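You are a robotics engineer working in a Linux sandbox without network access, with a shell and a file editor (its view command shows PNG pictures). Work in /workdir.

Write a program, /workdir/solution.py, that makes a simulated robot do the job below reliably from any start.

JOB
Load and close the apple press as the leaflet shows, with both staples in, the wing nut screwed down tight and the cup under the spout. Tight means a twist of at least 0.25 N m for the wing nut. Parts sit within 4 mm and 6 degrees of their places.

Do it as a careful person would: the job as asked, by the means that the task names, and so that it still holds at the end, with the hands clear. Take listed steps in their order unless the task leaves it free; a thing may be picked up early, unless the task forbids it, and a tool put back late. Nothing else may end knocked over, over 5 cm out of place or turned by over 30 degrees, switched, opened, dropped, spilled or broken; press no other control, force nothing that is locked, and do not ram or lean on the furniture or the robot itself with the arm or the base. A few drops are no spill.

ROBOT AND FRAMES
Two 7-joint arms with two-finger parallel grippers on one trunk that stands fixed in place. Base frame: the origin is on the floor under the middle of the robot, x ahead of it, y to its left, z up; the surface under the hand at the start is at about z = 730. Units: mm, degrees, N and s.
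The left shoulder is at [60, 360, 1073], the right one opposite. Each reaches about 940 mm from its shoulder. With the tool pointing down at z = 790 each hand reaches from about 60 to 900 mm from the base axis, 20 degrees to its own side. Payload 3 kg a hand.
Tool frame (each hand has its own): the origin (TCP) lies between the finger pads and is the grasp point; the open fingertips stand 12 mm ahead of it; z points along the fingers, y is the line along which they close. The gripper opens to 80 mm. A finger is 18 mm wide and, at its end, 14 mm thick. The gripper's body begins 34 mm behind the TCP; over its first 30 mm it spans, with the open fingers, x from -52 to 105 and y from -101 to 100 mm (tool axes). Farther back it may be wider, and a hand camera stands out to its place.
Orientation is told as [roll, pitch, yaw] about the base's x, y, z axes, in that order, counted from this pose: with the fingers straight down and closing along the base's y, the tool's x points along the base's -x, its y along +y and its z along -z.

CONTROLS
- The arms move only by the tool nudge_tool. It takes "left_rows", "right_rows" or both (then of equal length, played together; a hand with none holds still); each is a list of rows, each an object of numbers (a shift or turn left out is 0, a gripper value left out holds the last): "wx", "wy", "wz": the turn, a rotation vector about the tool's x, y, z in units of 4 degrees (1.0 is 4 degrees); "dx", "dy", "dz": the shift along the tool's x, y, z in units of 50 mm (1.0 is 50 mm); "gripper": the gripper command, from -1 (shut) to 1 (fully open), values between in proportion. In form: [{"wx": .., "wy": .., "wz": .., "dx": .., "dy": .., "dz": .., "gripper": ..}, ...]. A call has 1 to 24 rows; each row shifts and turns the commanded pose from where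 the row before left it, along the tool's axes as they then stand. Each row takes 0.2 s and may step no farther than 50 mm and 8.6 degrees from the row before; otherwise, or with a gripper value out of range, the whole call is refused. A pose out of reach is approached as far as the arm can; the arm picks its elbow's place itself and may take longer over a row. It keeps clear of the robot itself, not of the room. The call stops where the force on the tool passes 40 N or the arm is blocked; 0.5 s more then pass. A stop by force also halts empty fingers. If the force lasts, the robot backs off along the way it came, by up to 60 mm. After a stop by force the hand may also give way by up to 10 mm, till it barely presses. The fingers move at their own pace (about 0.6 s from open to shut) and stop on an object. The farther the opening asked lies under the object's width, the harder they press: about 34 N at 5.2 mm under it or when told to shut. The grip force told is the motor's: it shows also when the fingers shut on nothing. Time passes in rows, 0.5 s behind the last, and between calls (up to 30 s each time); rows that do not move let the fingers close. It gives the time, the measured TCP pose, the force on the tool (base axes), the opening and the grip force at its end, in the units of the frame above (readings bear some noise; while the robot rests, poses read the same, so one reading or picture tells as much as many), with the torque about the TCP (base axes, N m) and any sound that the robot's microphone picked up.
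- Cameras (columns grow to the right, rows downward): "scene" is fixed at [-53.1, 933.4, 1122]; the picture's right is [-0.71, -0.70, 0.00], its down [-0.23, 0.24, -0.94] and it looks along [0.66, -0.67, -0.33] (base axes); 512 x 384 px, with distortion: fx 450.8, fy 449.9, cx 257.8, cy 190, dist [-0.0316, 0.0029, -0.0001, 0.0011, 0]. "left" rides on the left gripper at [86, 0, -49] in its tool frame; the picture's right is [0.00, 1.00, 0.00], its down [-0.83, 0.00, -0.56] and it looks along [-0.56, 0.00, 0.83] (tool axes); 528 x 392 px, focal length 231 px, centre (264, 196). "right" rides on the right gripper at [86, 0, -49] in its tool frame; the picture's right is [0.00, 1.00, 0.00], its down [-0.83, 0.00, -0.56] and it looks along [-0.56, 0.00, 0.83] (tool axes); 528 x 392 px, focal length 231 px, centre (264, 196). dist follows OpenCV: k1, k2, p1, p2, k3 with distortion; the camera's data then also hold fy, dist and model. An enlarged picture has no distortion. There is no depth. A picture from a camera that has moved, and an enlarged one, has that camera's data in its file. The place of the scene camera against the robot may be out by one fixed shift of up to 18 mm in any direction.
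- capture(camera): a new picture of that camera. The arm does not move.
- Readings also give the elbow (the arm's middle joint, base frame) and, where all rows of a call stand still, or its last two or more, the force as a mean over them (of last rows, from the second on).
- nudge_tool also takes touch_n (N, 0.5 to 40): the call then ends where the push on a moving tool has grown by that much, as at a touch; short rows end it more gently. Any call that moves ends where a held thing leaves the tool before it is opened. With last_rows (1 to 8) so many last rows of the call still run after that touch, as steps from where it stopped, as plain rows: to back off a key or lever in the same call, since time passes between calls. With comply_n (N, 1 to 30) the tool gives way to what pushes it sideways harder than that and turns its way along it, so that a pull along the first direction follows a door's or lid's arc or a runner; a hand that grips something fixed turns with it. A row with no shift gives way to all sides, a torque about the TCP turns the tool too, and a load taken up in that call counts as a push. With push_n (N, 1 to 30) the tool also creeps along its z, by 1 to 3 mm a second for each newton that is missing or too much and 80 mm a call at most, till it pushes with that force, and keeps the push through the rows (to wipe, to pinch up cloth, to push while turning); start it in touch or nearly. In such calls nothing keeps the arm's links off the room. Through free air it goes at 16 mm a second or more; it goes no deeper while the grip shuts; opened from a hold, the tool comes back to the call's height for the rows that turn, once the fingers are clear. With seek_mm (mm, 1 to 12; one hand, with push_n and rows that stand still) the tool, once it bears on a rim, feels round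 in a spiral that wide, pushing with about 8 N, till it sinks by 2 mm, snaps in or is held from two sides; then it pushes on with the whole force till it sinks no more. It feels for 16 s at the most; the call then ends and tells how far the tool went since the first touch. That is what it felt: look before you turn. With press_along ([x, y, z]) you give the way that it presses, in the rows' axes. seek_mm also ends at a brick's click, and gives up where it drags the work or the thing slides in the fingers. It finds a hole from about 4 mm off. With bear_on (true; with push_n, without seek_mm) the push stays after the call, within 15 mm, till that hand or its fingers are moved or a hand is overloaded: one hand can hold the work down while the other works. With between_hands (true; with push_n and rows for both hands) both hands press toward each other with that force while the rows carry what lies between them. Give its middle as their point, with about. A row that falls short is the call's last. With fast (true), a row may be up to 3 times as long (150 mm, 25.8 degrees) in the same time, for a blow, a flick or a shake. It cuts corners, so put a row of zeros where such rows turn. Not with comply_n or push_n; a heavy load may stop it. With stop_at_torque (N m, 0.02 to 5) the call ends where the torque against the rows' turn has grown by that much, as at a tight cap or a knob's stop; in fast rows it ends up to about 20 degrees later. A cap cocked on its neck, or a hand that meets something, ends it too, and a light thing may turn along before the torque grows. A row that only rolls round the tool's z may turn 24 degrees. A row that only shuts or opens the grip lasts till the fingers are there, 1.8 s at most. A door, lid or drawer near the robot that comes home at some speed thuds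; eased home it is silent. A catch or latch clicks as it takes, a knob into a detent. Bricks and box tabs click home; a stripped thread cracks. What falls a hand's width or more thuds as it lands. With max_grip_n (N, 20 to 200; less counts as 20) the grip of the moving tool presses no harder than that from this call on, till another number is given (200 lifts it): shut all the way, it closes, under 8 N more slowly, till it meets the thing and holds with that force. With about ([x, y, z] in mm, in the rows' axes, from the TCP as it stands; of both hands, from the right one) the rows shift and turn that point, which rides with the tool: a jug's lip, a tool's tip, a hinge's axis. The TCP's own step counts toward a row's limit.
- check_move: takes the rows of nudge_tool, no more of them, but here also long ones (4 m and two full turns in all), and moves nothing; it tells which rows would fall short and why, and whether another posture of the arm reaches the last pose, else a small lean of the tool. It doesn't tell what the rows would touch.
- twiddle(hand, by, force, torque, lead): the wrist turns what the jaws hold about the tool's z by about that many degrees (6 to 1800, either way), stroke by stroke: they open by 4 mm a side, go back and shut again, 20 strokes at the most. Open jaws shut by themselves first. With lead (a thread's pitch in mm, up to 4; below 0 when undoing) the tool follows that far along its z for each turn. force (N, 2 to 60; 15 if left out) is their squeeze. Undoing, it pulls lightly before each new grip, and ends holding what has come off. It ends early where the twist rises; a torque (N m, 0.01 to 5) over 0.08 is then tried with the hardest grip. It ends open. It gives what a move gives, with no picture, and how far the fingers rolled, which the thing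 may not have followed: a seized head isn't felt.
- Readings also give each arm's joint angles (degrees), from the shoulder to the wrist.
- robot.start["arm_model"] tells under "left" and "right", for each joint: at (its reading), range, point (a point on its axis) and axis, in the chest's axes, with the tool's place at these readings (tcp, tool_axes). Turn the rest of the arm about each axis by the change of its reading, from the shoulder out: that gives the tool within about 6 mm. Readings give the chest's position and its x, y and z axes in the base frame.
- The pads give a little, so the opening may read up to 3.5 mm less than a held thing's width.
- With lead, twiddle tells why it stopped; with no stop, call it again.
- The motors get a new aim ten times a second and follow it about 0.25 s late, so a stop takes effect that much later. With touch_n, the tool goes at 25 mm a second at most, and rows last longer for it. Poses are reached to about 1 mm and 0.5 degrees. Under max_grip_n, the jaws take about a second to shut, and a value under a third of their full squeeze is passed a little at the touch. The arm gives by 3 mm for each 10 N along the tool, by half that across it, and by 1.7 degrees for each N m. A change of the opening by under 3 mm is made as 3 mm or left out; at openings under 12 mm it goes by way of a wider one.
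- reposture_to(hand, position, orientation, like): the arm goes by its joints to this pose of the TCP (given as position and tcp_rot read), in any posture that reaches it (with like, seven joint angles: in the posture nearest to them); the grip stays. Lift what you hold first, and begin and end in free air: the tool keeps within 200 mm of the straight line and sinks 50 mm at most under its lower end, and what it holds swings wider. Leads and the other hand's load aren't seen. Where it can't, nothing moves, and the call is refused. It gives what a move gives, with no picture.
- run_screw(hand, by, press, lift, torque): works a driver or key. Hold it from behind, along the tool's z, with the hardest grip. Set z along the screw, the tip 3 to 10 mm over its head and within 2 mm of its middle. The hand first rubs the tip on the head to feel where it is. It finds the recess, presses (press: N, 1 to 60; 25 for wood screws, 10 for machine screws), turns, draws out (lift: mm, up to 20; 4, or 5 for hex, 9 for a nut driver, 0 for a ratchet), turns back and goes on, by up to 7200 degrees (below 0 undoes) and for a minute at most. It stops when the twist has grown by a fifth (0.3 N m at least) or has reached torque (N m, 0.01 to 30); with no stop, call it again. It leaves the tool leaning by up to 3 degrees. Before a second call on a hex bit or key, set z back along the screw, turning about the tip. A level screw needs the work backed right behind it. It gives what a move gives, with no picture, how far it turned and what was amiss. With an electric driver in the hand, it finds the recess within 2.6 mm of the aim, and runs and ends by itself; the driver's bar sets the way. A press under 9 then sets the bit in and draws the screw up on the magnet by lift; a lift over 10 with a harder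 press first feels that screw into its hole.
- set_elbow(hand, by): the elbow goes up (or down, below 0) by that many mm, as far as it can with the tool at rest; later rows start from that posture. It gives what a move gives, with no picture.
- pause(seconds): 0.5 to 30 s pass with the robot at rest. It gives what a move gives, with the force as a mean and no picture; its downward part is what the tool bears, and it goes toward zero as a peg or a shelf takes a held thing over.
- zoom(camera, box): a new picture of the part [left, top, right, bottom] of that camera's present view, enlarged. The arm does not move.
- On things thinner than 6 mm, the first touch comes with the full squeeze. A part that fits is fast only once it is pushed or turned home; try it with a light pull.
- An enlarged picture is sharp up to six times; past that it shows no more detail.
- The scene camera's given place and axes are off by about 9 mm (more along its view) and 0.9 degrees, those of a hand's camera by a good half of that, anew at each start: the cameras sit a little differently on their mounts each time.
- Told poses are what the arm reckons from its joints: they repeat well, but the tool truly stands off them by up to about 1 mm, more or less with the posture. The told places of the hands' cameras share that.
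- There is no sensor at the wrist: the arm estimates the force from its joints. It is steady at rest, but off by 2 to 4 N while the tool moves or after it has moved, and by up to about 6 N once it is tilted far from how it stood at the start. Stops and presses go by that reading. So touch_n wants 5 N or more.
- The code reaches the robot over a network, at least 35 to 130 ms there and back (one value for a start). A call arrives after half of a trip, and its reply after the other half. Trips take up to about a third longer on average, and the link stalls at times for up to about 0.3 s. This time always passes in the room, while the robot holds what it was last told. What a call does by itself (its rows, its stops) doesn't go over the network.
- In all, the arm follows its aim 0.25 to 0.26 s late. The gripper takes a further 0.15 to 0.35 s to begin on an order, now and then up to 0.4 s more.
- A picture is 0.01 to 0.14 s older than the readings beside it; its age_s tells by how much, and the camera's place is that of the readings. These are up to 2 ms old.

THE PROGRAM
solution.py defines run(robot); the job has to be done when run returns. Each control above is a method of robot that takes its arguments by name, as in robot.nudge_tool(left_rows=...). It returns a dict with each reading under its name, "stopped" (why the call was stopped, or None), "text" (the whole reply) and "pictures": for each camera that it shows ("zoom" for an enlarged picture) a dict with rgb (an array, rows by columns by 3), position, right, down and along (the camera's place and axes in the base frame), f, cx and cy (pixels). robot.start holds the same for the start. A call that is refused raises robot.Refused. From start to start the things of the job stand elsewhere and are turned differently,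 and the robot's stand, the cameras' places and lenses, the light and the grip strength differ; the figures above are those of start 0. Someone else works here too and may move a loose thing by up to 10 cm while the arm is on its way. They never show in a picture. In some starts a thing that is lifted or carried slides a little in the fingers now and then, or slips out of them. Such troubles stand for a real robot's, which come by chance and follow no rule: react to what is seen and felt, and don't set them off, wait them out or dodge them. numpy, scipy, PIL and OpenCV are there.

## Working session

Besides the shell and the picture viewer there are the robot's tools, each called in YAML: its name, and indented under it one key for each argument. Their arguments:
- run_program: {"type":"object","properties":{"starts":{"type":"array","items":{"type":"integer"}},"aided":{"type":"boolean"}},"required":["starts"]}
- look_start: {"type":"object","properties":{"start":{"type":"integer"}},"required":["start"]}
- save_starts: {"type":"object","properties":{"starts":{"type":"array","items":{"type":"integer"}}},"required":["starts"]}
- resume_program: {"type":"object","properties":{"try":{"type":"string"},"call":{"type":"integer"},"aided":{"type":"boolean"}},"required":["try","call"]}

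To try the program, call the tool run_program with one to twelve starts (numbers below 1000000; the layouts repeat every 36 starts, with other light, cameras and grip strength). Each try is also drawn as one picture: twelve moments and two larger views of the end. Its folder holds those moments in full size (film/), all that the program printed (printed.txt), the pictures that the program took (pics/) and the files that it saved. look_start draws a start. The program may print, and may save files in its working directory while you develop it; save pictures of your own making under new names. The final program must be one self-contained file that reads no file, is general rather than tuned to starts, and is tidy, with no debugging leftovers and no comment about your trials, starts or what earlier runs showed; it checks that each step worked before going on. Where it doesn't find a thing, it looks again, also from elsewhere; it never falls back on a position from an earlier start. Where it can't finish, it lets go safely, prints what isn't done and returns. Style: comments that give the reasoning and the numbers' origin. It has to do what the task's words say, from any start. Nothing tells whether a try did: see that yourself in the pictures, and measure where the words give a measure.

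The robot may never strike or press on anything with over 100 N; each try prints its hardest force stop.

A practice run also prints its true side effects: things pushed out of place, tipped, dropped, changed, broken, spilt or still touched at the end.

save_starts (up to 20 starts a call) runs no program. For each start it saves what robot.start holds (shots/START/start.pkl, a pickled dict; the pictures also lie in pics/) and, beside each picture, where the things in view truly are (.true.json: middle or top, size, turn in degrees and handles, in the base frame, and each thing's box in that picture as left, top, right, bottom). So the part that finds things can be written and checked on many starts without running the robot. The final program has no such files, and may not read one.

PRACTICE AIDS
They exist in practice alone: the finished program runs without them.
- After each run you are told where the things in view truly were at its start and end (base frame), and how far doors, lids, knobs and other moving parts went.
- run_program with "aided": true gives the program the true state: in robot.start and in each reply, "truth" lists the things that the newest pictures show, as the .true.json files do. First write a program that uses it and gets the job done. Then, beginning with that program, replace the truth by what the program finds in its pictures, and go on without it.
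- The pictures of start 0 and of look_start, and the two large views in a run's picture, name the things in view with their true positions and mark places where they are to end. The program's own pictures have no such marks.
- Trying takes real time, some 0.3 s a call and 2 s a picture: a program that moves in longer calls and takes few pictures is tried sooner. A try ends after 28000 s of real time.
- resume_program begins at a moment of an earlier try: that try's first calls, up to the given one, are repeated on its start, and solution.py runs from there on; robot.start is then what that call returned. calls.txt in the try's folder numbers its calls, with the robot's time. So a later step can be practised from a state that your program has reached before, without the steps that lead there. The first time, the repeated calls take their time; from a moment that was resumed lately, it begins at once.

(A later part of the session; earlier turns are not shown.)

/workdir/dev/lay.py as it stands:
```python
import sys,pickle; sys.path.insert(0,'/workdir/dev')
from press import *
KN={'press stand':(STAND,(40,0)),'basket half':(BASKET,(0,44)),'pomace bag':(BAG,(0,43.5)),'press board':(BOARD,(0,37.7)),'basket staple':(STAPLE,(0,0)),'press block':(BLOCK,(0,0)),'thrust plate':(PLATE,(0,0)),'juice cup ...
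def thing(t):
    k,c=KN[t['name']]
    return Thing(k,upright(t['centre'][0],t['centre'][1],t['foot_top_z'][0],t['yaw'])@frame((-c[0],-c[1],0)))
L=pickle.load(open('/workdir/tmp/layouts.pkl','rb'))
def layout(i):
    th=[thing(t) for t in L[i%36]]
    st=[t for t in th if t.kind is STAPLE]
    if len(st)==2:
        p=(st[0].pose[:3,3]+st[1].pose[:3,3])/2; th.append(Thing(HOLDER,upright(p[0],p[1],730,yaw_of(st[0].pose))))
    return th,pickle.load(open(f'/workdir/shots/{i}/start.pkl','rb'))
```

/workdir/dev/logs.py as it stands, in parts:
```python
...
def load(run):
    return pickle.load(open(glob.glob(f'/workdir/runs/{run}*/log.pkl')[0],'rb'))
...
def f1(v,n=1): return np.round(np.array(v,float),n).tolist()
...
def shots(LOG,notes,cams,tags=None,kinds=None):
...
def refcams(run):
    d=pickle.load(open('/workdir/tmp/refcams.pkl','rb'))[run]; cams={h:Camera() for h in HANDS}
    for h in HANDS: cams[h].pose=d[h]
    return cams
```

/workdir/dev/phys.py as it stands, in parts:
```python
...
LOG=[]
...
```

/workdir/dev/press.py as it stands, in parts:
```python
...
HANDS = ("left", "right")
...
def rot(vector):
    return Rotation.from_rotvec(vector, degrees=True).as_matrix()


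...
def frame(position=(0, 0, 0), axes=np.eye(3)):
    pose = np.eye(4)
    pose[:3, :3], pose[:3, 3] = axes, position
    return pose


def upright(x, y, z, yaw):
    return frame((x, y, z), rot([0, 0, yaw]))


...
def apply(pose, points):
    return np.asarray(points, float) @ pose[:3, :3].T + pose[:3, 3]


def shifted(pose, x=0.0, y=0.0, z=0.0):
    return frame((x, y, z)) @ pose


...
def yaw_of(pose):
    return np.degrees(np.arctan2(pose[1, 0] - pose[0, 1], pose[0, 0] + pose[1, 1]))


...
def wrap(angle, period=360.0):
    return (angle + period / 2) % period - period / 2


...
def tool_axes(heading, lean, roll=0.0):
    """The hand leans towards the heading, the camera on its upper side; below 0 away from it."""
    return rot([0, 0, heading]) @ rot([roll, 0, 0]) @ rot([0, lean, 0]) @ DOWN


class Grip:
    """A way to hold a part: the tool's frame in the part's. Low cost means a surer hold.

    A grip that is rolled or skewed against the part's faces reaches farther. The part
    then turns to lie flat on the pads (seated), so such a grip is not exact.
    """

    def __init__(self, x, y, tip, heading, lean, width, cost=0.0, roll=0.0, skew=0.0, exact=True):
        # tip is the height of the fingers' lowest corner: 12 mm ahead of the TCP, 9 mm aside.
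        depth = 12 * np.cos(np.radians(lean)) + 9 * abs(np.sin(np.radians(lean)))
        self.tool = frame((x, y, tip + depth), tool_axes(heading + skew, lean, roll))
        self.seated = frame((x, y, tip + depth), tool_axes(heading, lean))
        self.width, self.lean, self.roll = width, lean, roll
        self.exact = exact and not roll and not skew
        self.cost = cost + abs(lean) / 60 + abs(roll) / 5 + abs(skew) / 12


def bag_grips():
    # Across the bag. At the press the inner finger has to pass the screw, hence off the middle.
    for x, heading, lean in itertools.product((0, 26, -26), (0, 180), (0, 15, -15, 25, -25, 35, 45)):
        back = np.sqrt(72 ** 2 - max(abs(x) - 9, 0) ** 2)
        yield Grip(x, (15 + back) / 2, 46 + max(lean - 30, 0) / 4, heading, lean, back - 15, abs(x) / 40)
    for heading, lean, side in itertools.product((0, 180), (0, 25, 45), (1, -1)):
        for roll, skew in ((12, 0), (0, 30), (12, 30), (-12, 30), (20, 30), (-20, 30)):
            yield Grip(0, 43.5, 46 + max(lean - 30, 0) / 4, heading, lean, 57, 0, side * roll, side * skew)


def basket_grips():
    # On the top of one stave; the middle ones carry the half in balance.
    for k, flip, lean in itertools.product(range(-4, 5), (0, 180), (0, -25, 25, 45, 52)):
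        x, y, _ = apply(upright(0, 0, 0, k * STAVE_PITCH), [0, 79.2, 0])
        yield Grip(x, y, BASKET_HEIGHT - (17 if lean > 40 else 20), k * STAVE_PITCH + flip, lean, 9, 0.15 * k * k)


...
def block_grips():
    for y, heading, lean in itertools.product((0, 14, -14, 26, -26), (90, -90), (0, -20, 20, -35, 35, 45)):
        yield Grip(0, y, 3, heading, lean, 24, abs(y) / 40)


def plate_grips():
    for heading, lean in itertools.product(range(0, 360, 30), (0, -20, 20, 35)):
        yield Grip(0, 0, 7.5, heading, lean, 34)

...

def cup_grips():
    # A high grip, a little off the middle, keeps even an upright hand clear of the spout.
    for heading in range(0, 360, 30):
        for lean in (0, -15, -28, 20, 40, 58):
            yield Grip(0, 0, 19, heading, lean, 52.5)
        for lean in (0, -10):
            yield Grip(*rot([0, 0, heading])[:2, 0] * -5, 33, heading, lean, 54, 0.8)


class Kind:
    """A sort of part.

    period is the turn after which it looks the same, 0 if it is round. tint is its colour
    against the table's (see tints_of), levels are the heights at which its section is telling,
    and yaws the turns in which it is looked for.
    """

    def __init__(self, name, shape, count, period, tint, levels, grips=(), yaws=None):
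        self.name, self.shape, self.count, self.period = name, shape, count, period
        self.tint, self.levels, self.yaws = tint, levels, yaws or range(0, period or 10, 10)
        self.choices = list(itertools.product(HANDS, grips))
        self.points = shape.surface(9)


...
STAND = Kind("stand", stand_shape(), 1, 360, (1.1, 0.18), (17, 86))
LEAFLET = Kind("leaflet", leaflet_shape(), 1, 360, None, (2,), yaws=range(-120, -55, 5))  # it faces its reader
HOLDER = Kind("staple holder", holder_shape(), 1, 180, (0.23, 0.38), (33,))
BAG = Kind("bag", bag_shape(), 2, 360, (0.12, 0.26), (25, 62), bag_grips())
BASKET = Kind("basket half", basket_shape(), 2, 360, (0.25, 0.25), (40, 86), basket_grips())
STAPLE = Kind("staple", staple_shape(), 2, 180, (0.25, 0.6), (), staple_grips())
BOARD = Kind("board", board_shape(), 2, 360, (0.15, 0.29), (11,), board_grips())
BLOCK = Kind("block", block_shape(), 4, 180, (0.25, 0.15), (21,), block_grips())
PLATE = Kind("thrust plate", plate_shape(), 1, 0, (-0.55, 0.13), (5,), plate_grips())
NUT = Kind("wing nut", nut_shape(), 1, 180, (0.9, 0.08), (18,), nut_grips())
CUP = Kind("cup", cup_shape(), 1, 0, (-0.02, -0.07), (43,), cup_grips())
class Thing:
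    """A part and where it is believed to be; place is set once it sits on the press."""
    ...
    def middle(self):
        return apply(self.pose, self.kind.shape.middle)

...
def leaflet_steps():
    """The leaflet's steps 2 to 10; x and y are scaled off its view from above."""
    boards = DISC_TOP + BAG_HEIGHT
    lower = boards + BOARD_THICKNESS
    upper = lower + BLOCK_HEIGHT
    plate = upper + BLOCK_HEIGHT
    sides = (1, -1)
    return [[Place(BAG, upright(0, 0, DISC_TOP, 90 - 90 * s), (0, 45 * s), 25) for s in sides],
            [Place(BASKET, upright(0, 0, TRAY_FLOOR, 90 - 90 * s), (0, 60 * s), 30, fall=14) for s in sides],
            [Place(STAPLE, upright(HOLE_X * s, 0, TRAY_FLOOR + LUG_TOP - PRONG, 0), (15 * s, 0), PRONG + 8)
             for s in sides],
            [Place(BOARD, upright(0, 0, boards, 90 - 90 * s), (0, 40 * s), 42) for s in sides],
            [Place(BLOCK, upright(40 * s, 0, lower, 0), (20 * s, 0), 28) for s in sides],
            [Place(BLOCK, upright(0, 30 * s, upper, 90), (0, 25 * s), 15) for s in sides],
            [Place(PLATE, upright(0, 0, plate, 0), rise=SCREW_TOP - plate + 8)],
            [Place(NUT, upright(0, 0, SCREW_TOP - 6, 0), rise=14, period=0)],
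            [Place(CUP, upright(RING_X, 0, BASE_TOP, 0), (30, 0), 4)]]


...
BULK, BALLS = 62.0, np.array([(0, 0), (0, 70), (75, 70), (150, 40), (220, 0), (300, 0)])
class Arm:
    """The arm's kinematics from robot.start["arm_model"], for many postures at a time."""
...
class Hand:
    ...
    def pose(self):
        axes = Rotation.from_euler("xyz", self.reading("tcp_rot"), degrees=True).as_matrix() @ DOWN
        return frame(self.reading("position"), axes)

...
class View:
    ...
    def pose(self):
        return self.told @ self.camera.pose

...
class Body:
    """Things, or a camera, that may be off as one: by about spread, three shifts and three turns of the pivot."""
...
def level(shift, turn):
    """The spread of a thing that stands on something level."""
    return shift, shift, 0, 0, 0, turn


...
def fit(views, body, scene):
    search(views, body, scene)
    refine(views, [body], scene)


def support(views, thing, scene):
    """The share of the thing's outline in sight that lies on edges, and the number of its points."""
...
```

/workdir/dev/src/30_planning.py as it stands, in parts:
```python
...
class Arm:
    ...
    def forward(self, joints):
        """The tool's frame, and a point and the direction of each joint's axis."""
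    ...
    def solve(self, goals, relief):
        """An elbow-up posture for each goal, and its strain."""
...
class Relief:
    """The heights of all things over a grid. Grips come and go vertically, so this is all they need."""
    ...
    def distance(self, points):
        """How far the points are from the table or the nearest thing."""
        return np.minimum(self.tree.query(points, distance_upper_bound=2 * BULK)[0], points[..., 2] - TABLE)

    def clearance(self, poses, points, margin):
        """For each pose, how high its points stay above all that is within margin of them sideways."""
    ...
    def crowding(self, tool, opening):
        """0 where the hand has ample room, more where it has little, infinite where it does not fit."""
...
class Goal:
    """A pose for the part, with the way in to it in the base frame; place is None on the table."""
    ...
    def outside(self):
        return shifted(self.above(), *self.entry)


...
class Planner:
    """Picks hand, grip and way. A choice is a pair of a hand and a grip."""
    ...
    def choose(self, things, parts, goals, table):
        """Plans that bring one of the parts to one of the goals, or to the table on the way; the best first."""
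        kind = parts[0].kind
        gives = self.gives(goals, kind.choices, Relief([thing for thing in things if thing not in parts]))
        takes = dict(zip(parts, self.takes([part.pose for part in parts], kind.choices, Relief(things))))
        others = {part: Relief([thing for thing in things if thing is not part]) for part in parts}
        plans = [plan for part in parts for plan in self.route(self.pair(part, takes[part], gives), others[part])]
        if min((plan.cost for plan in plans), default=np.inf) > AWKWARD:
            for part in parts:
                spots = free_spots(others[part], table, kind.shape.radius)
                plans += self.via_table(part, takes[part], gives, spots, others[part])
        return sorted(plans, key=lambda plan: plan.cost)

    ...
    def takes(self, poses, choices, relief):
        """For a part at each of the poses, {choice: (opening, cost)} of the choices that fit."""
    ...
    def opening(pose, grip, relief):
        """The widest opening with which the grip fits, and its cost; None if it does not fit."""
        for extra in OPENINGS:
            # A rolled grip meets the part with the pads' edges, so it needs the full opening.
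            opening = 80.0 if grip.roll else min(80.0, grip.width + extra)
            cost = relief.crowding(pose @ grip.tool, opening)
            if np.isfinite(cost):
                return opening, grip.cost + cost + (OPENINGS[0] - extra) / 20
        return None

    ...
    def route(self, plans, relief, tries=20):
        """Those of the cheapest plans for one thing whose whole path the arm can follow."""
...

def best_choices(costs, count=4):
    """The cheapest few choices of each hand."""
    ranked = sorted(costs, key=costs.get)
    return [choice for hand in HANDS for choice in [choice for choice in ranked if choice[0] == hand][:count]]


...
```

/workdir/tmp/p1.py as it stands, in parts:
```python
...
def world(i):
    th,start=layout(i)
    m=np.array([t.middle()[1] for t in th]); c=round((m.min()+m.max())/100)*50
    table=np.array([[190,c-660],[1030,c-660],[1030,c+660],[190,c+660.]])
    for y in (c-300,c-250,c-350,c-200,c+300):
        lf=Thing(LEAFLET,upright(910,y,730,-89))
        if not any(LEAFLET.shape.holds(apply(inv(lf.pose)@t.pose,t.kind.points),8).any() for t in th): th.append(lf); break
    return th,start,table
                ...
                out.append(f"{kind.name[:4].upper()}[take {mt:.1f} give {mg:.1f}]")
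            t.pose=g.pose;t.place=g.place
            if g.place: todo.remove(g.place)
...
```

```bash
cd /workdir && export OMP_NUM_THREADS=1 OPENBLAS_NUM_THREADS=1 && python3 - <<'EOF'
p='dev/src/20_parts.py'; s=open(p).read()
a=s.index("class Grip:"); b=s.index("def basket_grips")
s=s[:a]+'''class Grip:
    """A way to hold a part: the tool's frame in the part's. Low cost means a surer hold.

    A grip that is rolled or skewed against the part's faces gets to more places. The part
    then turns to lie flat on the pads (seated), so such a grip is not exact.
    """

    def __init__(self, x, y, tip, heading, lean, width, cost=0.0, roll=0.0, skew=0.0, exact=True):
        # tip is the height of the fingers' lowest corner: 12 mm ahead of the TCP, 9 mm aside.
        depth = 12 * np.cos(np.radians(lean)) + 9 * abs(np.sin(np.radians(lean)))
        self.tool = frame((x, y, tip + depth), tool_axes(heading + skew, lean, roll))
        self.seated = frame((x, y, tip + depth), tool_axes(heading, lean))
        self.swing = upright(x, y, 0, skew) @ frame((-x, -y, 0))  # of the part, while the jaws shut
        self.width, self.lean, self.roll, self.skew = width, lean, roll, skew
        self.span = width / np.cos(np.radians(skew)) + 18 * np.tan(np.radians([abs(skew), abs(roll)])).sum()
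        self.exact = exact and not roll and not skew
        self.cost = cost + abs(lean) / 60 + abs(roll) / 8 + abs(skew) / 18


def bag_grips():
    # Across the bag. At the press the inner finger has to pass the screw, hence off the middle.
    for x, heading, lean in itertools.product((0, 26, -26), (0, 180), (0, 15, -15, 25, -25, 35, 45)):
        back = np.sqrt(72 ** 2 - max(abs(x) - 9, 0) ** 2)
        yield Grip(x, (15 + back) / 2, 46 + max(lean - 30, 0) / 4, heading, lean, back - 15, abs(x) / 40)
    # At the edge of the reach also nearer to an end, where the two faces are askew anyway.
    for x, heading, lean in itertools.product((0, 26, -26, 44, -44), (0, 180), (0, -30, 30, 45)):
        back, wedge = np.sqrt(72 ** 2 - x ** 2), np.degrees(np.arcsin(x / 72)) / 2
        for roll, skew in itertools.product((0, 12, -12, 22, -22), (0, 15, -15, 30, -30)):
            yield Grip(x, (15 + back) / 2, 54, heading, lean, back - 14, abs(x) / 25, roll, skew - wedge, exact=False)


'''+s[b:]
s=s.replace('''        yield Grip(0, y, 3, heading, lean, 24, abs(y) / 40)
''','''        yield Grip(0, y, 3, heading, lean, 24, abs(y) / 40)
    # Next to the press or the leaflet, the gripper's long body has to turn or tilt away.
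    for y, heading, lean, side in itertools.product((0, 32, -32), (90, -90), (0, -35, 35), (1, -1)):
        for roll, skew in ((0, 30), (0, 45), (15, 0), (15, 30), (-15, 30)):
            yield Grip(0, y, 13 if roll else 3, heading, lean, 24, abs(y) / 40, side * roll, side * skew)
''')
s=s.replace("for lean in (0, -15, -28, 20, 40, 58):","for lean in (0, -15, -21, -28, 20, 40, 58):")
s=s.replace("(30, 0), 4)]]","(16, 0), 4)]]")
open(p,'w').write(s)
p='dev/src/30_planning.py'; s=open(p).read()
s=s.replace('''            # A rolled grip meets the part with the pads' edges, so it needs the full opening.
            opening = 80.0 if grip.roll else min(80.0, grip.width + extra)
''','''            opening = min(80.0, grip.span + extra)
''')
s=s.replace('''        plans = [plan for part in parts for plan in self.route(''','''        for part in parts:
            takes[part] = {(hand, grip): take for (hand, grip), take in takes[part].items() if not grip.skew
                           or others[part].clearance([part.pose @ grip.swing], kind.points, 4)[0] > -1}
        plans = [plan for part in parts for plan in self.route(''')
s=s.replace("def best_choices(costs, count=4):","def best_choices(costs, count=6):")
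open(p,'w').write(s)
EOF
cat dev/src/*.py > dev/press.py; (timeout 570 python3 tmp/p1.py 1 10 29 33 34 22 11 > tmp/pa.txt 2>&1 &  timeout 570 python3 tmp/p1.py 25 30 4 24 35 14 17 > tmp/pb.txt 2>&1; wait); cat tmp/pa.txt tmp/pb.txt
```

```text
1 18 31 bag:l15/2 bag>T:l0~/8 bag:l25/2 bas:l52/4 bas:l45/5 sta:l0/0 sta:l0/1 boa:l0/1 boa:l0/1 blo:l-20/3 blo:l20/3 blo:l20/1 blo:l20/2 thr:l0/0 win>T:r0/4 win:l0/0 cup:l-15/3
10 17 30 bag:l-15/2 bag>T:l-30~/7 bag:l-25/2 bas:l45/4 bas:l45/4 sta:l0/1 sta:l20/1 boa:l0/1 boa>T:r20/4 boa:l0/1 blo:l45/2 blo:l20/3 blo:l20/2 blo:l20/1 thr:r-20/1 win:r0/1 cup:l-28/1
29 17 25 bag:l15/3 bag>T:l-30~/8 bag:r-25/2 bas:l45/4 bas:l45/5 sta:l0/0 sta:l20/2 boa:r0/2 boa:r45/2 blo:l20/2 blo:l20/2 blo:r-20/2 blo:l20/2 thr:r0/0 win:r0/0 cup:r-28/1
33 17 35 bag>T:l-30~/7 bag:l-25/2 bag>T:l30~/17 bag:l25/2 bas:l45/4 bas:l45/5 sta:l0/0 sta:l20/1 boa:l0/0 boa>T:r20/4 boa:l0/1 blo:l35/2 blo:r35/2 blo:l20/2 blo:l20/3 thr:r-20/1 win>T:r0/3 win:l0/0 cup:l-21/3
34 18 34 bag:l25/2 bag>T:l-30~/6 bag:l25/2 bas:l45/4 bas:l45/4 sta:l0/0 sta:l20/1 boa:l0/1 boa:l35/4 blo:l20/2 blo:l20/2 blo:l20/1 blo:l-20/2 thr:r-20/1 win>T:r0/3 win:l0/0 cup:l-21/3
22 18 24 bag:l25/2 bag>T:l45~/9 bag:l25/2 bas:l45/3 bas:l45/5 sta:l0/0 sta:l20/2 boa:r0/1 boa:r0/2 blo:l45/1 blo:l45/2 blo:r20/1 blo:r35/2 thr:r0/1 win:r0/1 cup:l-28/2
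11 18 31 bag:l25/1 bag:l15/7 bas:l45/4 bas:l45/4 sta:l0/0 sta:l40/1 boa:r0/1 boa:r0/1 blo:l20/2 blo:l20/2 blo:l20/1 blo:l-20/2 thr:r0/0 win:r0/0 cup:l-28/3
25 18 32 bag:l25/2 bag>T:l0~/6 bag:l25/2 bas:l45/4 bas:l45/5 sta:l0/0 sta:l20/1 boa:l0/1 boa:r0/2 blo:l45/2 blo:l45/2 blo:l20/1 blo>T:r0~/6 blo:l20/1 thr:r-20/1 win>T:r0/3 win:l0/0 cup:l58/3
30 18 25 bag:l-25/2 bag:l25/2 bas:l45/3 bas:l45/5 sta:l0/0 sta:l20/1 boa:r0/1 boa:l20/2 blo:r45/2 blo:r20/2 blo:l20/1 blo>T:r0~/7 blo:l20/1 thr:r0/0 win:r0/0 cup:l-28/1
4 18 21 bag:l-15/1 bag:l-15/3 bas:l45/4 bas:l45/6 sta:l0/0 sta:l0/1 boa:l0/1 boa:r0/1 blo:l45/2 blo:r-20/3 blo:r20/1 blo:r20/2 thr:r0/0 win:r0/0 CUP[take 0.3 give 99.0]
24 17 28 bag:l-15/1 bag>T:l45~/10 bag:l15/2 bas:l45/4 bas:l45/5 sta:l0/0 sta:l20/1 boa:l0/1 boa>T:r-20/4 boa:l35/1 blo:l20/2 blo:l20/2 blo:l20/1 blo:l20/1 thr:l0/0 win>T:r0/4 win:l0/0 CUP[take 0.0 give 99.0]
35 18 31 bag:l15/3 bag>T:l30~/8 bag:l25/2 bas:l45/4 bas:l45/5 sta:l0/0 sta:l20/1 boa:l0/1 boa:r0/2 blo:l35/2 blo:l45/2 blo:r-20/2 blo:r35/3 thr:r-20/1 win:r0/3 cup:r-21/1
14 18 32 bag:l-15/2 bag:l-15/6 bas:l45/3 bas:l45/4 sta:l0/0 sta:l20/1 boa:l0/1 boa:l0/2 blo:l20/2 blo:l20/2 blo:l20/1 blo:r-20/3 thr:l-20/1 win>T:r0/4 win:l0/0 cup:l58/4
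17 18 31 bag:l25/2 bag>T:l-30~/6 bag:r25/2 bas:l45/3 bas:l45/4 sta:l0/0 sta:l0/1 boa:l0/1 boa:r0/1 blo:l45/2 blo:l45/2 blo:r20/1 blo:r20/1 thr:l-20/0 win:r0/0 cup:l58/4
```

```bash
cd /workdir && export OMP_NUM_THREADS=1 OPENBLAS_NUM_THREADS=1 && cat > tmp/p4.py <<'EOF'
import sys; sys.path.insert(0,'tmp'); sys.path.insert(0,'dev')
from p1 import *
from logs import f1
for i in (4,24,31,32,10,16,30):
    th,start,table=world(i); pl=Planner({h:Arm(start,h) for h in HANDS}); stand=[t for t in th if t.kind is STAND][0]
    th=[t for t in th if t.kind in (STAND,LEAFLET,HOLDER)]
    for step in leaflet_steps()[:-1]:
        for pc in step: th.append(Thing(pc.kind,stand.pose@pc.pose@upright(0,0,-12,90) if pc.kind is NUT else stand.pose@pc.pose))
    rel=Relief(th); pc=leaflet_steps()[-1][0]; goal=Goal(stand.pose@pc.pose,pc,stand.pose)
    G=[]
    for heading,lean,tip,off in itertools.product(range(0,360,15),(0,-8,-15,-21,-28,-35,-42,12,20,30,40,50,58),(19,27,33),(0,5,-5)):
        g=Grip(*rot([0,0,heading])[:2,0]*-off,tip,heading,lean,53); g.key=(heading,lean,tip,off); g.cr=rel.crowding(goal.pose@g.tool,61)
        if np.isfinite(g.cr): G.append(g)
    print(i,f1(stand.pose[:2,3]),round(yaw_of(stand.pose)),len(G))
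    out=[]
    for h,arm in pl.arms.items():
        J,s0=arm.solve([goal.pose@g.tool for g in G],rel); _,s1=arm.solve([shifted(goal.outside()@g.tool,z=30) for g in G],rel)
        _,s2=arm.solve([goal.pose@g.tool for g in G],Relief([]))
        _,P,A=arm.forward(J); gap=rel.distance(P[:,5,None]+arm.balls@A[:,4:6])-BULK
        out+=[(round(-min(gap[k].min(),30)+s2[k]*5+G[k].cr*5,1),h[0],G[k].key,G[k].cr,f1([s0[k],s1[k],s2[k]]),f1(gap[k],0)) for k in range(len(G)) if np.isfinite(s2[k])]
    for o in sorted(out)[:5]: print('    ',*o)
EOF
python3 tmp/p4.py
```

```text
4 [538.4, 88.6] -8 338
     -29.8 l (180, -21, 33, 5) 0.0 [0.2, 0.1, 0.0] [58.0, 56.0, 34.0, 53.0, 347.0, 391.0]
     -29.6 l (210, -28, 19, 5) 0.0 [0.1, 0.1, 0.1] [56.0, 59.0, 40.0, 51.0, 331.0, 377.0]
     -29.6 l (210, -28, 27, 5) 0.0 [0.1, 0.1, 0.1] [214.0, 233.0, 45.0, 57.0, 338.0, 383.0]
     -29.6 l (210, -28, 33, 5) 0.0 [0.1, 0.1, 0.1] [220.0, 239.0, 49.0, 315.0, 343.0, 387.0]
     -29.4 l (210, -35, 33, -5) 0.0 [0.1, 0.9, 0.1] [215.0, 238.0, 57.0, 56.0, 328.0, 369.0]
24 [629.1, 249.9] 3 358
     -27.6 l (225, -28, 33, 5) 0.0 [0.6, inf, 0.5] [54.0, 239.0, 35.0, 44.0, 319.0, 357.0]
     -27.4 l (225, -28, 27, 5) 0.0 [0.8, inf, 0.5] [50.0, 61.0, 30.0, 38.0, 314.0, 352.0]
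     -24.2 l (225, -21, 33, 5) 0.4 [0.6, 0.2, 0.1] [38.0, 47.0, 26.0, 52.0, 338.0, 382.0]
     -22.7 l (210, -21, 33, 0) 0.4 [0.7, 1.5, 0.1] [46.0, 54.0, 25.0, 45.0, 331.0, 370.0]
     -22.0 l (210, -21, 33, 5) 0.4 [0.9, inf, 0.3] [49.0, 57.0, 26.0, 42.0, 327.0, 364.0]
31 [565.0, 202.6] 2 313
     -29.9 l (165, -28, 19, 0) 0.0 [0.2, 0.4, 0.0] [56.0, 60.0, 39.0, 35.0, 331.0, 374.0]
     -29.9 l (165, -28, 27, 0) 0.0 [0.0, 0.4, 0.0] [222.0, 222.0, 43.0, 42.0, 337.0, 379.0]
     -29.9 l (165, -28, 33, 0) 0.0 [0.0, 0.4, 0.0] [228.0, 228.0, 46.0, 47.0, 342.0, 384.0]
     -29.9 l (165, -28, 33, 5) 0.0 [0.0, 0.9, 0.0] [228.0, 228.0, 48.0, 44.0, 338.0, 378.0]
     -29.9 l (180, -21, 19, 5) 0.0 [0.3, 0.0, 0.0] [45.0, 47.0, 31.0, 49.0, 349.0, 398.0]
32 [546.0, 145.6] 2 341
     -29.9 l (165, -28, 19, 5) 0.0 [0.1, 0.5, 0.0] [60.0, 62.0, 38.0, 36.0, 329.0, 371.0]
     -29.9 l (165, -28, 27, 5) 0.0 [0.0, 0.5, 0.0] [222.0, 224.0, 42.0, 43.0, 336.0, 377.0]
     -29.9 l (165, -28, 33, 5) 0.0 [0.0, 0.5, 0.0] [228.0, 230.0, 46.0, 48.0, 341.0, 382.0]
     -29.8 l (180, -28, 19, 0) 0.0 [0.1, 0.1, 0.0] [57.0, 60.0, 41.0, 47.0, 337.0, 382.0]
     -29.8 l (180, -28, 19, 5) 0.0 [0.0, 0.2, 0.0] [60.0, 221.0, 43.0, 45.0, 333.0, 377.0]
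10 [526.2, 258.2] -6 344
     -29.9 l (180, -42, 19, -5) 0.0 [0.0, 0.7, 0.0] [202.0, 205.0, 245.0, 50.0, 61.0, 362.0]
     -29.9 l (180, -42, 27, -5) 0.0 [0.0, 0.7, 0.0] [210.0, 213.0, 253.0, 55.0, 326.0, 368.0]
     -29.9 l (180, -42, 33, -5) 0.0 [0.0, 0.7, 0.0] [216.0, 220.0, 259.0, 59.0, 331.0, 373.0]
     -29.9 l (180, -35, 19, -5) 0.0 [0.0, 0.0, 0.0] [210.0, 212.0, 259.0, 57.0, 345.0, 394.0]
     -29.9 l (180, -35, 19, 0) 0.0 [0.0, 0.0, 0.0] [210.0, 212.0, 257.0, 57.0, 342.0, 390.0]
16 [453.1, 191.8] -4 346
     -29.9 l (165, -42, 19, -5) 0.0 [0.0, 0.0, 0.0] [203.0, 203.0, 254.0, 306.0, 354.0, 409.0]
     -29.9 l (165, -42, 19, 0) 0.0 [0.0, 0.0, 0.0] [203.0, 203.0, 254.0, 304.0, 352.0, 406.0]
     -29.9 l (165, -42, 19, 5) 0.0 [0.0, 0.0, 0.0] [203.0, 203.0, 253.0, 303.0, 349.0, 403.0]
     -29.9 l (165, -42, 27, -5) 0.0 [0.0, 0.0, 0.0] [211.0, 211.0, 262.0, 313.0, 361.0, 415.0]
     -29.9 l (165, -42, 27, 0) 0.0 [0.0, 0.0, 0.0] [211.0, 211.0, 261.0, 311.0, 358.0, 412.0]
30 [420.3, 175.1] 7 345
     -29.9 l (150, -42, 19, -5) 0.0 [0.0, 0.0, 0.0] [203.0, 201.0, 258.0, 315.0, 369.0, 429.0]
     -29.9 l (150, -42, 19, 0) 0.0 [0.0, 0.0, 0.0] [203.0, 201.0, 257.0, 314.0, 367.0, 427.0]
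     -29.9 l (150, -42, 19, 5) 0.0 [0.0, 0.0, 0.0] [203.0, 201.0, 256.0, 312.0, 365.0, 424.0]
     -29.9 l (150, -42, 27, -5) 0.0 [0.0, 0.0, 0.0] [211.0, 209.0, 265.0, 322.0, 375.0, 435.0]
     -29.9 l (150, -42, 27, 0) 0.0 [0.0, 0.0, 0.0] [211.0, 209.0, 264.0, 321.0, 373.0, 433.0]
```

```bash
cd /workdir && export OMP_NUM_THREADS=1 OPENBLAS_NUM_THREADS=1 && python3 - <<'EOF'
p='dev/src/20_parts.py'; s=open(p).read()
a=s.index("def cup_grips"); b=s.index("class Kind:")
s=s[:a]+'''def cup_grips():
    # A high grip, a little off the middle, keeps the hand clearer of the spout.
    for heading in range(0, 360, 15):
        for lean in (0, -15, -28, -40, 20, 40, 58):
            yield Grip(0, 0, 19, heading, lean, 52.5)
        for lean in (0, -10, -21):
            yield Grip(*rot([0, 0, heading])[:2, 0] * -5, 31, heading, lean, 54, 0.6)


'''+s[b:]
open(p,'w').write(s)
EOF
cat dev/src/*.py > dev/press.py; (timeout 570 python3 tmp/p1.py 4 3 > tmp/pa.txt 2>&1 &  timeout 570 python3 tmp/p1.py 24 13 > tmp/pb.txt 2>&1; wait); cat tmp/pa.txt tmp/pb.txt; grep -h -E "stopped|TROUBLE" runs/018_start4*/printed.txt | sed 's/\[[0-9]*\]//; s/[0-9.]\+/N/g' | sort | uniq -c; cat runs/014_start3/printed.txt | cut -c1-220 | sed -n '10,30p;100,135p'; cat runs/017_start3/printed.txt | cut -c1-200 | head -30
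```

```text
4 18 28 bag:l-15/1 bag:l-15/3 bas:l45/4 bas:l45/6 sta:l0/0 sta:l0/1 boa:l0/1 boa:r0/1 blo:l45/2 blo:r-20/3 blo:r20/1 blo:r20/2 thr:r0/0 win:r0/0 cup>T:l0/6 cup:l-21/5
3 18 29 bag:l25/2 bag:l25/2 bas:l45/3 bas:l45/5 sta:l0/0 sta:l20/1 boa:l0/1 boa:r0/1 blo:l45/1 blo:l20/2 blo:r20/1 blo:l20/1 thr:r0/0 win:r0/1 cup>T:l0/5 cup:r-21/2
24 17 40 bag:l-15/1 bag>T:l45~/10 bag:l15/2 bas:l45/4 bas:l45/5 sta:l0/0 sta:l20/1 boa:l0/1 boa>T:r-20/4 boa:l35/1 blo:l20/2 blo:l20/2 blo:l20/1 blo:l20/1 thr:l0/0 win>T:r0/4 win:l0/0 CUP[take 0.0 give 99.0]
13 17 43 bag:l15/3 bag>T:l0~/6 bag:l25/2 bas:l45/4 bas:l45/4 sta:l0/1 sta:l20/1 boa:l0/1 boa>T:r20/4 boa:l20/2 blo:l45/2 blo:l20/2 blo:l-20/2 blo>T:l20/5 blo:l-20/1 thr:r-20/0 win>T:r0/3 win:l0/0 cup>T:l0/4 cup:r-28/1
      1     stopped: stopped in row N (left hand): the arm was blocked (forearm on something outside); the commanded pose is now the measured one
     56     stopped: stopped in row N (left hand): the force on the tool changed by as much as was asked; the commanded pose now lies on the row's line, as far along as the tool got
      3     stopped: stopped in row N (left hand): the held thing left the tool; the commanded pose is now the measured one
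      6     stopped: stopped in row N (right hand): the force on the tool changed by as much as was asked; the commanded pose now lies on the row's line, as far along as the tool got
      2 TROUBLE the left hand ended N mm short (out of reach)
      1 TROUBLE the left hand ended N mm short (stopped in row N (left hand): the arm was blocked (forearm on something outside); the commanded pose is now the measured one)
      3 TROUBLE the left hand ended N mm short (stopped in row N (left hand): the held thing left the tool; the commanded pose is now the measured one)
      1 stopped in row N (left hand): the arm was blocked (forearm on something outside); the commanded pose is now the measured one
      3 stopped in row N (left hand): the held thing left the tool; the commanded pose is now the measured one
axis7 [-0.00156286 -0.00128395 -0.99999795]
      
23 wound back tcp [0.0, 0.0, 286.0] yaw -158.3 F [0.7, -0.3, -3.4] T [ 0.2  -0.04 -0.12] q7 -133.7 w 35.7
      [('thrus', [444.0, 198.0, 950.0], 141.0, 0, [940.0, 960.0]), ('wing ', [445.0, 198.0, 1001.0], 162.0, 1, [985.0, 1016.0])]
   [25] stopped: stopped in row 16 (right hand): the force on the tool changed by as much as was asked; the commanded pose now lies on the row's line, as far along as the tool got
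True
25 touch tcp [0.7, -0.6, 272.7] yaw -158.0 F [1.1, 0.7, -1.7] T [ 0.13 -0.03  0.12] q7 -133.7 w 35.5
      [('thrus', [444.0, 198.0, 950.0], 141.0, 0, [940.0, 960.0]), ('wing ', [444.0, 199.0, 987.0], 163.0, 0, [972.0, 1002.0])]
      
27 turned tcp [0.6, -1.1, 272.2] yaw 111.8 F [1.2, 3.3, 2.1] T [0.13 0.07 0.08] q7 -48.3 w 35.5
      
28 turned tcp [0.0, -0.7, 271.7] yaw 21.8 F [0.3, 2.2, 1.5] T [0.51 0.04 0.  ] q7 37.3 w 35.5
      [('thrus', [444.0, 198.0, 950.0], 141.0, 0, [940.0, 960.0]), ('wing ', [444.0, 199.0, 986.0], -17.0, 0, [971.0, 1001.0])]
      [('thrus', [444.0, 198.0, 950.0], 141.0, 0, [940.0, 960.0]), ('wing ', [444.0, 199.0, 986.0], -17.0, 0, [971.0, 1001.0])]
      
37 regrip tcp [0.6, -0.2, 271.4] yaw -158.3 F [-0.1, 1.0, -0.7] T [ 0.25 -0.17 -0.1 ] q7 -133.5 w 35.5
      
38 turned tcp [0.7, -0.9, 271.0] yaw 111.5 F [1.7, 1.3, 5.0] T [-0.05  0.1  -0.04] q7 -48.1 w 35.5
      
39 turned tcp [0.1, -0.6, 270.5] yaw 21.4 F [2.1, 2.9, 4.0] T [ 0.58 -0.08  0.05] q7 37.6 w 35.5
      [('thrus', [444.0, 198.0, 950.0], 141.0, 0, [940.0, 960.0]), ('wing ', [444.0, 199.0, 985.0], 163.0, 0, [970.0, 1000.0])]
      
149 turned tcp [0.0, -0.7, 260.0] yaw 21.4 F [0.5, -0.3, 0.9] T [ 0.12 -0.02  0.19] q7 37.3 w 35.4
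      [('thrus', [444.0, 198.0, 950.0], 141.0, 0, [940.0, 960.0]), ('wing ', [444.0, 199.0, 975.0], 166.0, 0, [960.0, 990.0])]
151 end tcp [0.0, -0.7, 260.0] yaw 21.4 F [1.5, -0.1, 0.5] T [0.19 0.05 0.26] q7 37.3 w 35.4
False
5 open tcp [-0.2, -0.4, 251.9] yaw 141.4 F [-0.7, 0.7, 0.4] T [ 0.09 -0.06  0.04] q7 -76.9 w 56.3 [('thrus', 141.0, 940.0), ('wing ', 166.0, 960.0)]
7 deep tcp [-0.3, -0.2, 252.0] yaw 141.5 F [0.2, 1.3, 0.3] T [-0.02  0.18  0.02] q7 -76.9 w 33.8 [('thrus', 141.0, 940.0), ('wing ', 166.0, 960.0)]
9 turn tcp [-0.3, -0.2, 252.0] yaw 135.4 F [1.5, 0.6, 1.1] T [ 0.24 -0.08  0.2 ] q7 -71.2 w 33.8 [('thrus', 141.0, 940.0), ('wing ', 160.0, 960.0)]
11 turn tcp [-0.2, -0.1, 251.9] yaw 129.7 F [-0.1, -0.5, 1.8] T [ 0.46 -0.29  0.03] q7 -65.8 w 33.8 [('thrus', 141.0, 940.0), ('wing ', 154.0, 960.0)]
13 turn tcp [-0.2, 0.0, 251.9] yaw 123.5 F [1.9, 0.0, 1.0] T [ 0.42 -0.25  0.17] q7 -59.9 w 33.8 [('thrus', 141.0, 940.0), ('wing ', 148.0, 960.0)]
15 turn tcp [-0.1, 0.0, 251.9] yaw 117.9 F [0.8, 0.5, 1.0] T [0.11 0.06 0.31] q7 -54.6 w 33.8 [('thrus', 141.0, 940.0), ('wing ', 142.0, 960.0)]
17 turn tcp [0.0, 0.0, 251.9] yaw 112.1 F [0.4, -1.1, -0.2] T [ 0.45 -0.49  0.19] q7 -49.1 w 33.8 [('thrus', 141.0, 940.0), ('wing ', 136.0, 960.0)]
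19 turn tcp [-0.0, 0.1, 251.8] yaw 106.0 F [1.1, -0.1, 2.2] T [0.   0.45 0.32] q7 -43.4 w 33.8 [('thrus', 141.0, 940.0), ('wing ', 130.0, 960.0)]
21 turn tcp [0.1, 0.2, 251.8] yaw 100.3 F [-0.8, -1.3, 1.9] T [0.14 0.36 0.52] q7 -38.0 w 33.8 [('thrus', 141.0, 940.0), ('wing ', 125.0, 960.0)]
23 turn tcp [0.2, 0.2, 251.8] yaw 94.5 F [-2.0, -1.4, 1.4] T [0.05 0.24 0.59] q7 -32.4 w 33.8 [('thrus', 141.0, 940.0), ('wing ', 119.0, 960.0)]
25 turn tcp [0.3, 0.2, 251.7] yaw 88.7 F [-1.9, -3.2, 1.2] T [-0.12 -0.06  0.49] q7 -26.9 w 33.8 [('thrus', 141.0, 940.0), ('wing ', 113.0, 960.0)]
27 turn tcp [0.3, -0.2, 251.7] yaw 82.6 F [-4.2, -1.1, 0.9] T [-0.06 -0.38  0.52] q7 -21.1 w 34.2 [('thrus', 141.0, 940.0), ('wing ', 110.0, 960.0)]
29 turn tcp [0.4, 0.1, 251.8] yaw 76.5 F [-2.9, -2.4, 0.3] T [ 0.33 -0.13  0.51] q7 -15.3 w 35.2 [('thrus', 141.0, 940.0), ('wing ', 110.0, 960.0)]
31 turn tcp [0.5, 0.1, 251.8] yaw 70.3 F [-4.2, -1.5, 1.2] T [0.   0.09 0.39] q7 -9.4 w 35.8 [('thrus', 141.0, 940.0), ('wing ', 110.0, 960.0)]
33 turn tcp [0.6, 0.1, 251.7] yaw 64.1 F [-2.9, -2.7, 0.6] T [-0.04  0.29  0.4 ] q7 -3.5 w 36.0 [('thrus', 141.0, 940.0), ('wing ', 109.0, 960.0)]
35 turn tcp [0.2, -0.5, 251.8] yaw 59.1 F [-3.8, -0.9, -0.1] T [ 0.12 -0.06  0.96] q7 1.3 w 36.0 [('thrus', 141.0, 940.0), ('wing ', 106.0, 960.0)]
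37 turn tcp [0.2, -0.5, 251.8] yaw 53.6 F [-1.7, -2.0, 0.2] T [0.27 0.13 1.14] q7 6.6 w 36.0 [('thrus', 141.0, 940.0), ('wing ', 101.0, 960.0)]
39 turn tcp [0.2, -0.6, 251.8] yaw 47.8 F [-2.9, -2.1, 0.8] T [0.21 0.01 1.32] q7 12.1 w 36.0 [('thrus', 141.0, 939.0), ('wing ', 96.0, 960.0)]
41 turn tcp [0.1, -0.6, 251.8] yaw 42.5 F [-3.0, -2.2, 1.4] T [-0.24 -0.07  1.38] q7 17.2 w 36.0 [('thrus', 141.0, 939.0), ('wing ', 90.0, 960.0)]
43 turn tcp [0.1, -0.6, 251.8] yaw 37.1 F [-2.6, -2.7, 0.0] T [0.22 0.08 1.95] q7 22.3 w 36.0 [('thrus', 141.0, 939.0), ('wing ', 85.0, 959.0)]
45 turn tcp [0.1, -0.5, 251.8] yaw 31.6 F [-1.1, -3.0, 0.1] T [0.19 0.17 2.33] q7 27.6 w 36.2 [('thrus', 141.0, 939.0), ('wing ', 80.0, 959.0)]
47 turn tcp [0.4, -0.8, 251.9] yaw 26.0 F [-1.8, 0.3, -0.6] T [ 0.44 -0.11  2.39] q7 32.9 w 38.6 [('thrus', 141.0, 939.0), ('wing ', 77.0, 959.0)]
49 turn tcp [0.5, -0.5, 251.9] yaw 20.5 F [-2.8, -1.3, 0.4] T [-0.13 -0.09  2.72] q7 38.2 w 40.0 [('thrus', 141.0, 939.0), ('wing ', 72.0, 959.0)]
51 open tcp [-0.5, -0.2, 251.8] yaw 15.2 F [1.5, 0.2, -0.3] T [ 0.1   0.16 -0.04] q7 43.0 w 56.2 [('thrus', 141.0, 939.0), ('wing ', 72.0, 959.0)]
53 up tcp [-0.2, -0.2, 301.9] yaw 15.3 F [1.0, -0.4, -0.6] T [ 0.    0.08 -0.04] q7 42.7 w 56.2 [('thrus', 141.0, 939.0), ('wing ', 72.0, 959.0)]
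```

```bash
cd /workdir && for s in 40 41 42 43 44 45 47 48; do echo "== $s"; grep -B4 -h "TROUBLE" runs/018_start$s/printed.txt | cut -c1-230; done; cat runs/018_start44/calls.txt | tail -5 | cut -c1-300
```

```text
== 40
    41 hover dev [0.0, 0.0, 0.0] yaw -0.0 tilt 0 z [730.0, 804.0] F [-1.3, -0.3, 1.4] w 80.0 t 94.4
    47 around dev [0.0, 0.0, 0.0] yaw -0.0 tilt 0 z [730.0, 804.0] F [-1.7, 0.3, 1.0] w 80.0 t 100.4
    width 55.7 expected 54.96427659884722 force 42.7
   [49] stopped: stopped in row 4 (left hand): the held thing left the tool; the commanded pose is now the measured one
TROUBLE the left hand ended 1 mm short (stopped in row 4 (left hand): the held thing left the tool; the commanded pose is now the measured one)
== 41
== 42
    123 around dev [0.0, 0.0, 0.0] yaw -0.0 tilt 0 z [730.0, 818.0] F [0.2, -0.1, -0.1] w 33.6 t 199.9
    width 9.6 expected 8 force 25.1
    126 lifted dev [-2.9, 0.2, -0.3] yaw -2.2 tilt 0 z [769.0, 858.0] F [-0.3, -1.5, -1.6] w 9.6 t 202.6
   [127] stopped: stopped in row 3 (left hand): the held thing left the tool; the commanded pose is now the measured one
TROUBLE the left hand ended 188 mm short (stopped in row 3 (left hand): the held thing left the tool; the commanded pose is now the measured one)
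== 43
    103 lifted dev [1.6, -1.2, -0.2] yaw 1.0 tilt 0 z [770.0, 859.0] F [-0.4, -0.2, -3.0] w 9.2 t 171.5
    105 outside dev [-2.2, -0.2, -10.2] yaw 1.2 tilt 9 z [828.0, 949.0] F [-3.6, 10.7, 1.5] w 10.0 t 175.4
    SLID? outside
    OTHER MOVED press stand [20.2, -33.2, 0.0] -6.0
TROUBLE the left hand ended 9 mm short (out of reach)
== 44
    352 around dev [0.0, 0.0, 0.0] yaw 0.0 tilt 0 z [730.0, 752.0] F [0.3, -0.2, -0.7] w 50.0 t 492.8
    width 24.0 expected 24 force 23.0
    355 lifted dev [-0.2, -0.3, -0.4] yaw 0.0 tilt 0 z [770.0, 792.0] F [-0.9, -1.7, -1.0] w 24.0 t 496.0
   [356] stopped: stopped in row 3 (left hand): the held thing left the tool; the commanded pose is now the measured one
TROUBLE the left hand ended 161 mm short (stopped in row 3 (left hand): the held thing left the tool; the commanded pose is now the measured one)
== 45
    239 around dev [0.0, 0.0, 0.0] yaw -0.0 tilt 0 z [730.0, 758.0] F [-0.6, -0.6, -0.1] w 65.6 t 337.4
    width 39.6 expected 39.5 force 31.1
    242 lifted dev [1.1, -0.1, 0.4] yaw -0.0 tilt 0 z [770.0, 798.0] F [-0.3, -1.2, -1.7] w 39.6 t 340.5
   [243] stopped: stopped in row 16 (left hand): the arm was blocked (forearm on something outside); the commanded pose is now the measured one
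TROUBLE the left hand ended 182 mm short (stopped in row 16 (left hand): the arm was blocked (forearm on something outside); the commanded pose is now the measured one)
== 47
== 48
    316 lifted dev [29.4, -75.5, -40.0] yaw 2.0 tilt 0 z [730.0, 752.0] F [-0.6, -1.0, 0.6] w 0.0 t 434.8
    SLID? lifted
    318 outside dev [-56.7, 38.8, -36.1] yaw -89.7 tilt 0 z [896.0, 918.0] F [0.5, -0.1, 0.8] w 0.0 t 439.2
    SLID? outside
TROUBLE the left hand ended 8 mm short (out of reach)
354 496.0 s nudge_tool
355 496.1 s capture
356 497.3 s nudge_tool
357 497.4 s capture
358 497.5 s capture
```

```bash
cd /workdir && export OMP_NUM_THREADS=1 OPENBLAS_NUM_THREADS=1 && sed -i 's/\* -5, 31, heading, lean, 54, 0.6)/* -5, 33, heading, lean, 53.5, 0.6)/' dev/src/20_parts.py && sed -i 's/            t.pose=g.pose;t.place=g.place/            t.pose=shifted(g.pose,z=-12*(kind is NUT and g.place is not None));t.place=g.place/' tmp/p1.py && cat dev/src/*.py > dev/press.py && cat > tmp/v8.py <<'EOF'
import sys,time; sys.path.insert(0,'dev')
from logs import *
rng=np.random.default_rng(1); R=[]
for s in sys.argv[1:]:
    run=f'018_start{s}'; LOG,notes=load(run); cams=refcams(run)
    for n,v,th in shots(LOG,notes,cams,('hover','around','left')):
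        c=[t for t in th if t.kind.name==n[3]]
        if not c: continue
        t=min(c,key=lambda t:norm(t.pose[:3,3]-n[4][:3,3])); T=t.pose.copy()
        if t.tilt>1: continue
        # scene: believed things, the target replaced
        names={k.name:k for k in (STAND,LEAFLET,HOLDER,BAG,BASKET,STAPLE,BOARD,BLOCK,PLATE,NUT,CUP)}
        scene=[Thing(names[a],p) for a,p in n[5] if not(a==n[3] and norm(p[:3,3]-T[:3,3])<12)]
        if n[1]=='left':
            own=[x for x in scene if x.kind is t.kind and x.pose[2,3]<740]
        scene.append(t)
        t.pose=shifted(T@upright(0,0,0,rng.normal()*2),*rng.normal(size=2)*2); t0=time.time()
        fit([v],Body([t],level(5,4 if t.kind.period else 0)),scene); sh,cnt=support([v],t,scene); dt=time.time()-t0
        d=t.middle()-apply(T,t.kind.shape.middle); a=wrap(yaw_of(t.pose)-yaw_of(T)) if t.kind.period else 0
        bad=[]
        for k in range(2):
            an=rng.uniform(0,6.3); r=(30,70)[k]; t.pose=shifted(T,r*np.cos(an),r*np.sin(an))
            fit([v],Body([t],level(5,4 if t.kind.period else 0)),scene); b=support([v],t,scene)
            bad.append(b[0] if norm(t.middle()-apply(T,t.kind.shape.middle))>8 and b[1]>20 else 0)
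        R.append((n[3],n[1],norm(d[:2]),abs(a),sh,cnt,max(bad),dt))
        if norm(d[:2])>1.8 or sh<0.45: print(s,n[0],n[3],n[1],f1(d),f1(a),round(sh,2),cnt)
pickle.dump(R,open(f'tmp/v8_{sys.argv[1]}.pkl','wb'))
EOF
(python3 tmp/v8.py 41 42 43 44 > tmp/o1 2>&1 & python3 tmp/v8.py 45 47 48 > tmp/o2 2>&1; wait); cat tmp/o1 tmp/o2; python3 - <<'EOF'
import pickle,numpy as np
R=pickle.load(open('/workdir/tmp/v8_41.pkl','rb'))+pickle.load(open('/workdir/tmp/v8_45.pkl','rb'))
for k in sorted({r[:2] for r in R}):
    a=np.array([r[2:] for r in R if r[:2]==k]); print(k,len(a),'err %.1f/%.1f yaw %.1f sup %.2f/%.2f cnt %d bad %.2f t %.2f'%(a[:,0].mean(),a[:,0].max(),a[:,1].max(),a[:,2].mean(),a[:,2].min(),a[:,3].min(),a[:,4].max(),a[:,5].mean()))
EOF
```

```text
41 44 bag around [-2.5, -0.2, 0.0] -0.3 0.86 231
41 91 bag left [-3.1, -0.2, -0.0] -2.3 0.78 57
41 393 cup around [-0.2, -0.6, 0.0] 0.0 0.45 144
43 90 bag left [-1.7, 1.8, -0.0] -0.9 0.8 64
44 93 bag left [3.5, -0.3, -0.0] 1.3 0.57 105
45 90 bag left [-0.7, -1.8, -0.0] -0.1 0.75 83
47 72 bag around [-1.7, -1.0, 0.0] -0.0 0.68 179
47 113 bag left [-0.3, 1.8, 0.0] -0.1 0.89 180
47 195 staple hover [0.5, 1.8, 0.0] -0.4 0.64 76
47 217 staple left [3.5, 0.8, 0.0] 3.1 0.5 82
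47 276 board left [-1.8, 1.4, 0.0] -0.7 0.83 257
47 342 block hover [-1.9, 2.2, 0.0] -0.5 0.87 122
47 345 block around [-3.5, 1.6, 0.0] 0.1 0.55 120
47 454 cup left [-0.6, 2.2, 0.0] 0.0 0.81 217
48 42 bag around [-2.1, -0.4, 0.0] 0.0 0.88 231
48 89 bag left [-1.7, -1.6, 0.0] -0.2 0.69 80
('bag', 'around') 15 err 1.3/2.5 yaw 1.1 sup 0.72/0.46 cnt 179 bad 0.46 t 0.04
('bag', 'hover') 16 err 1.0/1.6 yaw 1.8 sup 0.86/0.74 cnt 81 bad 0.40 t 0.03
('bag', 'left') 15 err 1.4/3.5 yaw 2.3 sup 0.82/0.57 cnt 57 bad 0.50 t 0.03
('basket half', 'around') 13 err 0.8/1.4 yaw 0.6 sup 0.81/0.68 cnt 216 bad 0.27 t 0.04
('basket half', 'hover') 13 err 0.9/1.5 yaw 0.7 sup 0.82/0.79 cnt 279 bad 0.36 t 0.04
('basket half', 'left') 11 err 0.9/1.4 yaw 0.5 sup 0.78/0.69 cnt 243 bad 0.31 t 0.04
('block', 'around') 15 err 0.9/3.9 yaw 0.9 sup 0.83/0.55 cnt 119 bad 0.58 t 0.03
('block', 'hover') 16 err 0.7/2.9 yaw 0.6 sup 0.89/0.72 cnt 119 bad 0.64 t 0.02
('block', 'left') 13 err 0.8/1.5 yaw 0.7 sup 0.78/0.70 cnt 104 bad 0.65 t 0.03
('board', 'around') 10 err 0.5/0.9 yaw 0.5 sup 0.68/0.58 cnt 370 bad 0.43 t 0.05
('board', 'hover') 10 err 0.4/0.9 yaw 0.6 sup 0.76/0.64 cnt 275 bad 0.39 t 0.04
('board', 'left') 9 err 1.1/2.3 yaw 0.7 sup 0.78/0.66 cnt 254 bad 0.45 t 0.05
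('cup', 'around') 2 err 0.9/1.2 yaw 0.0 sup 0.67/0.45 cnt 144 bad 0.36 t 0.03
('cup', 'hover') 2 err 1.2/1.2 yaw 0.0 sup 0.81/0.79 cnt 233 bad 0.26 t 0.03
('cup', 'left') 2 err 1.6/2.3 yaw 0.0 sup 0.83/0.81 cnt 207 bad 0.18 t 0.03
('staple', 'around') 10 err 1.0/1.7 yaw 1.0 sup 0.76/0.64 cnt 122 bad 0.57 t 0.03
('staple', 'hover') 10 err 1.0/1.9 yaw 2.1 sup 0.72/0.52 cnt 76 bad 0.38 t 0.02
('staple', 'left') 5 err 1.1/3.6 yaw 3.1 sup 0.66/0.50 cnt 82 bad 0.38 t 0.03
('thrust plate', 'around') 2 err 0.5/1.0 yaw 0.0 sup 0.80/0.76 cnt 313 bad 0.18 t 0.04
('thrust plate', 'hover') 2 err 0.9/1.5 yaw 0.0 sup 0.81/0.76 cnt 299 bad 0.09 t 0.03
('thrust plate', 'left') 2 err 1.0/1.5 yaw 0.0 sup 0.74/0.69 cnt 241 bad 0.20 t 0.05
```

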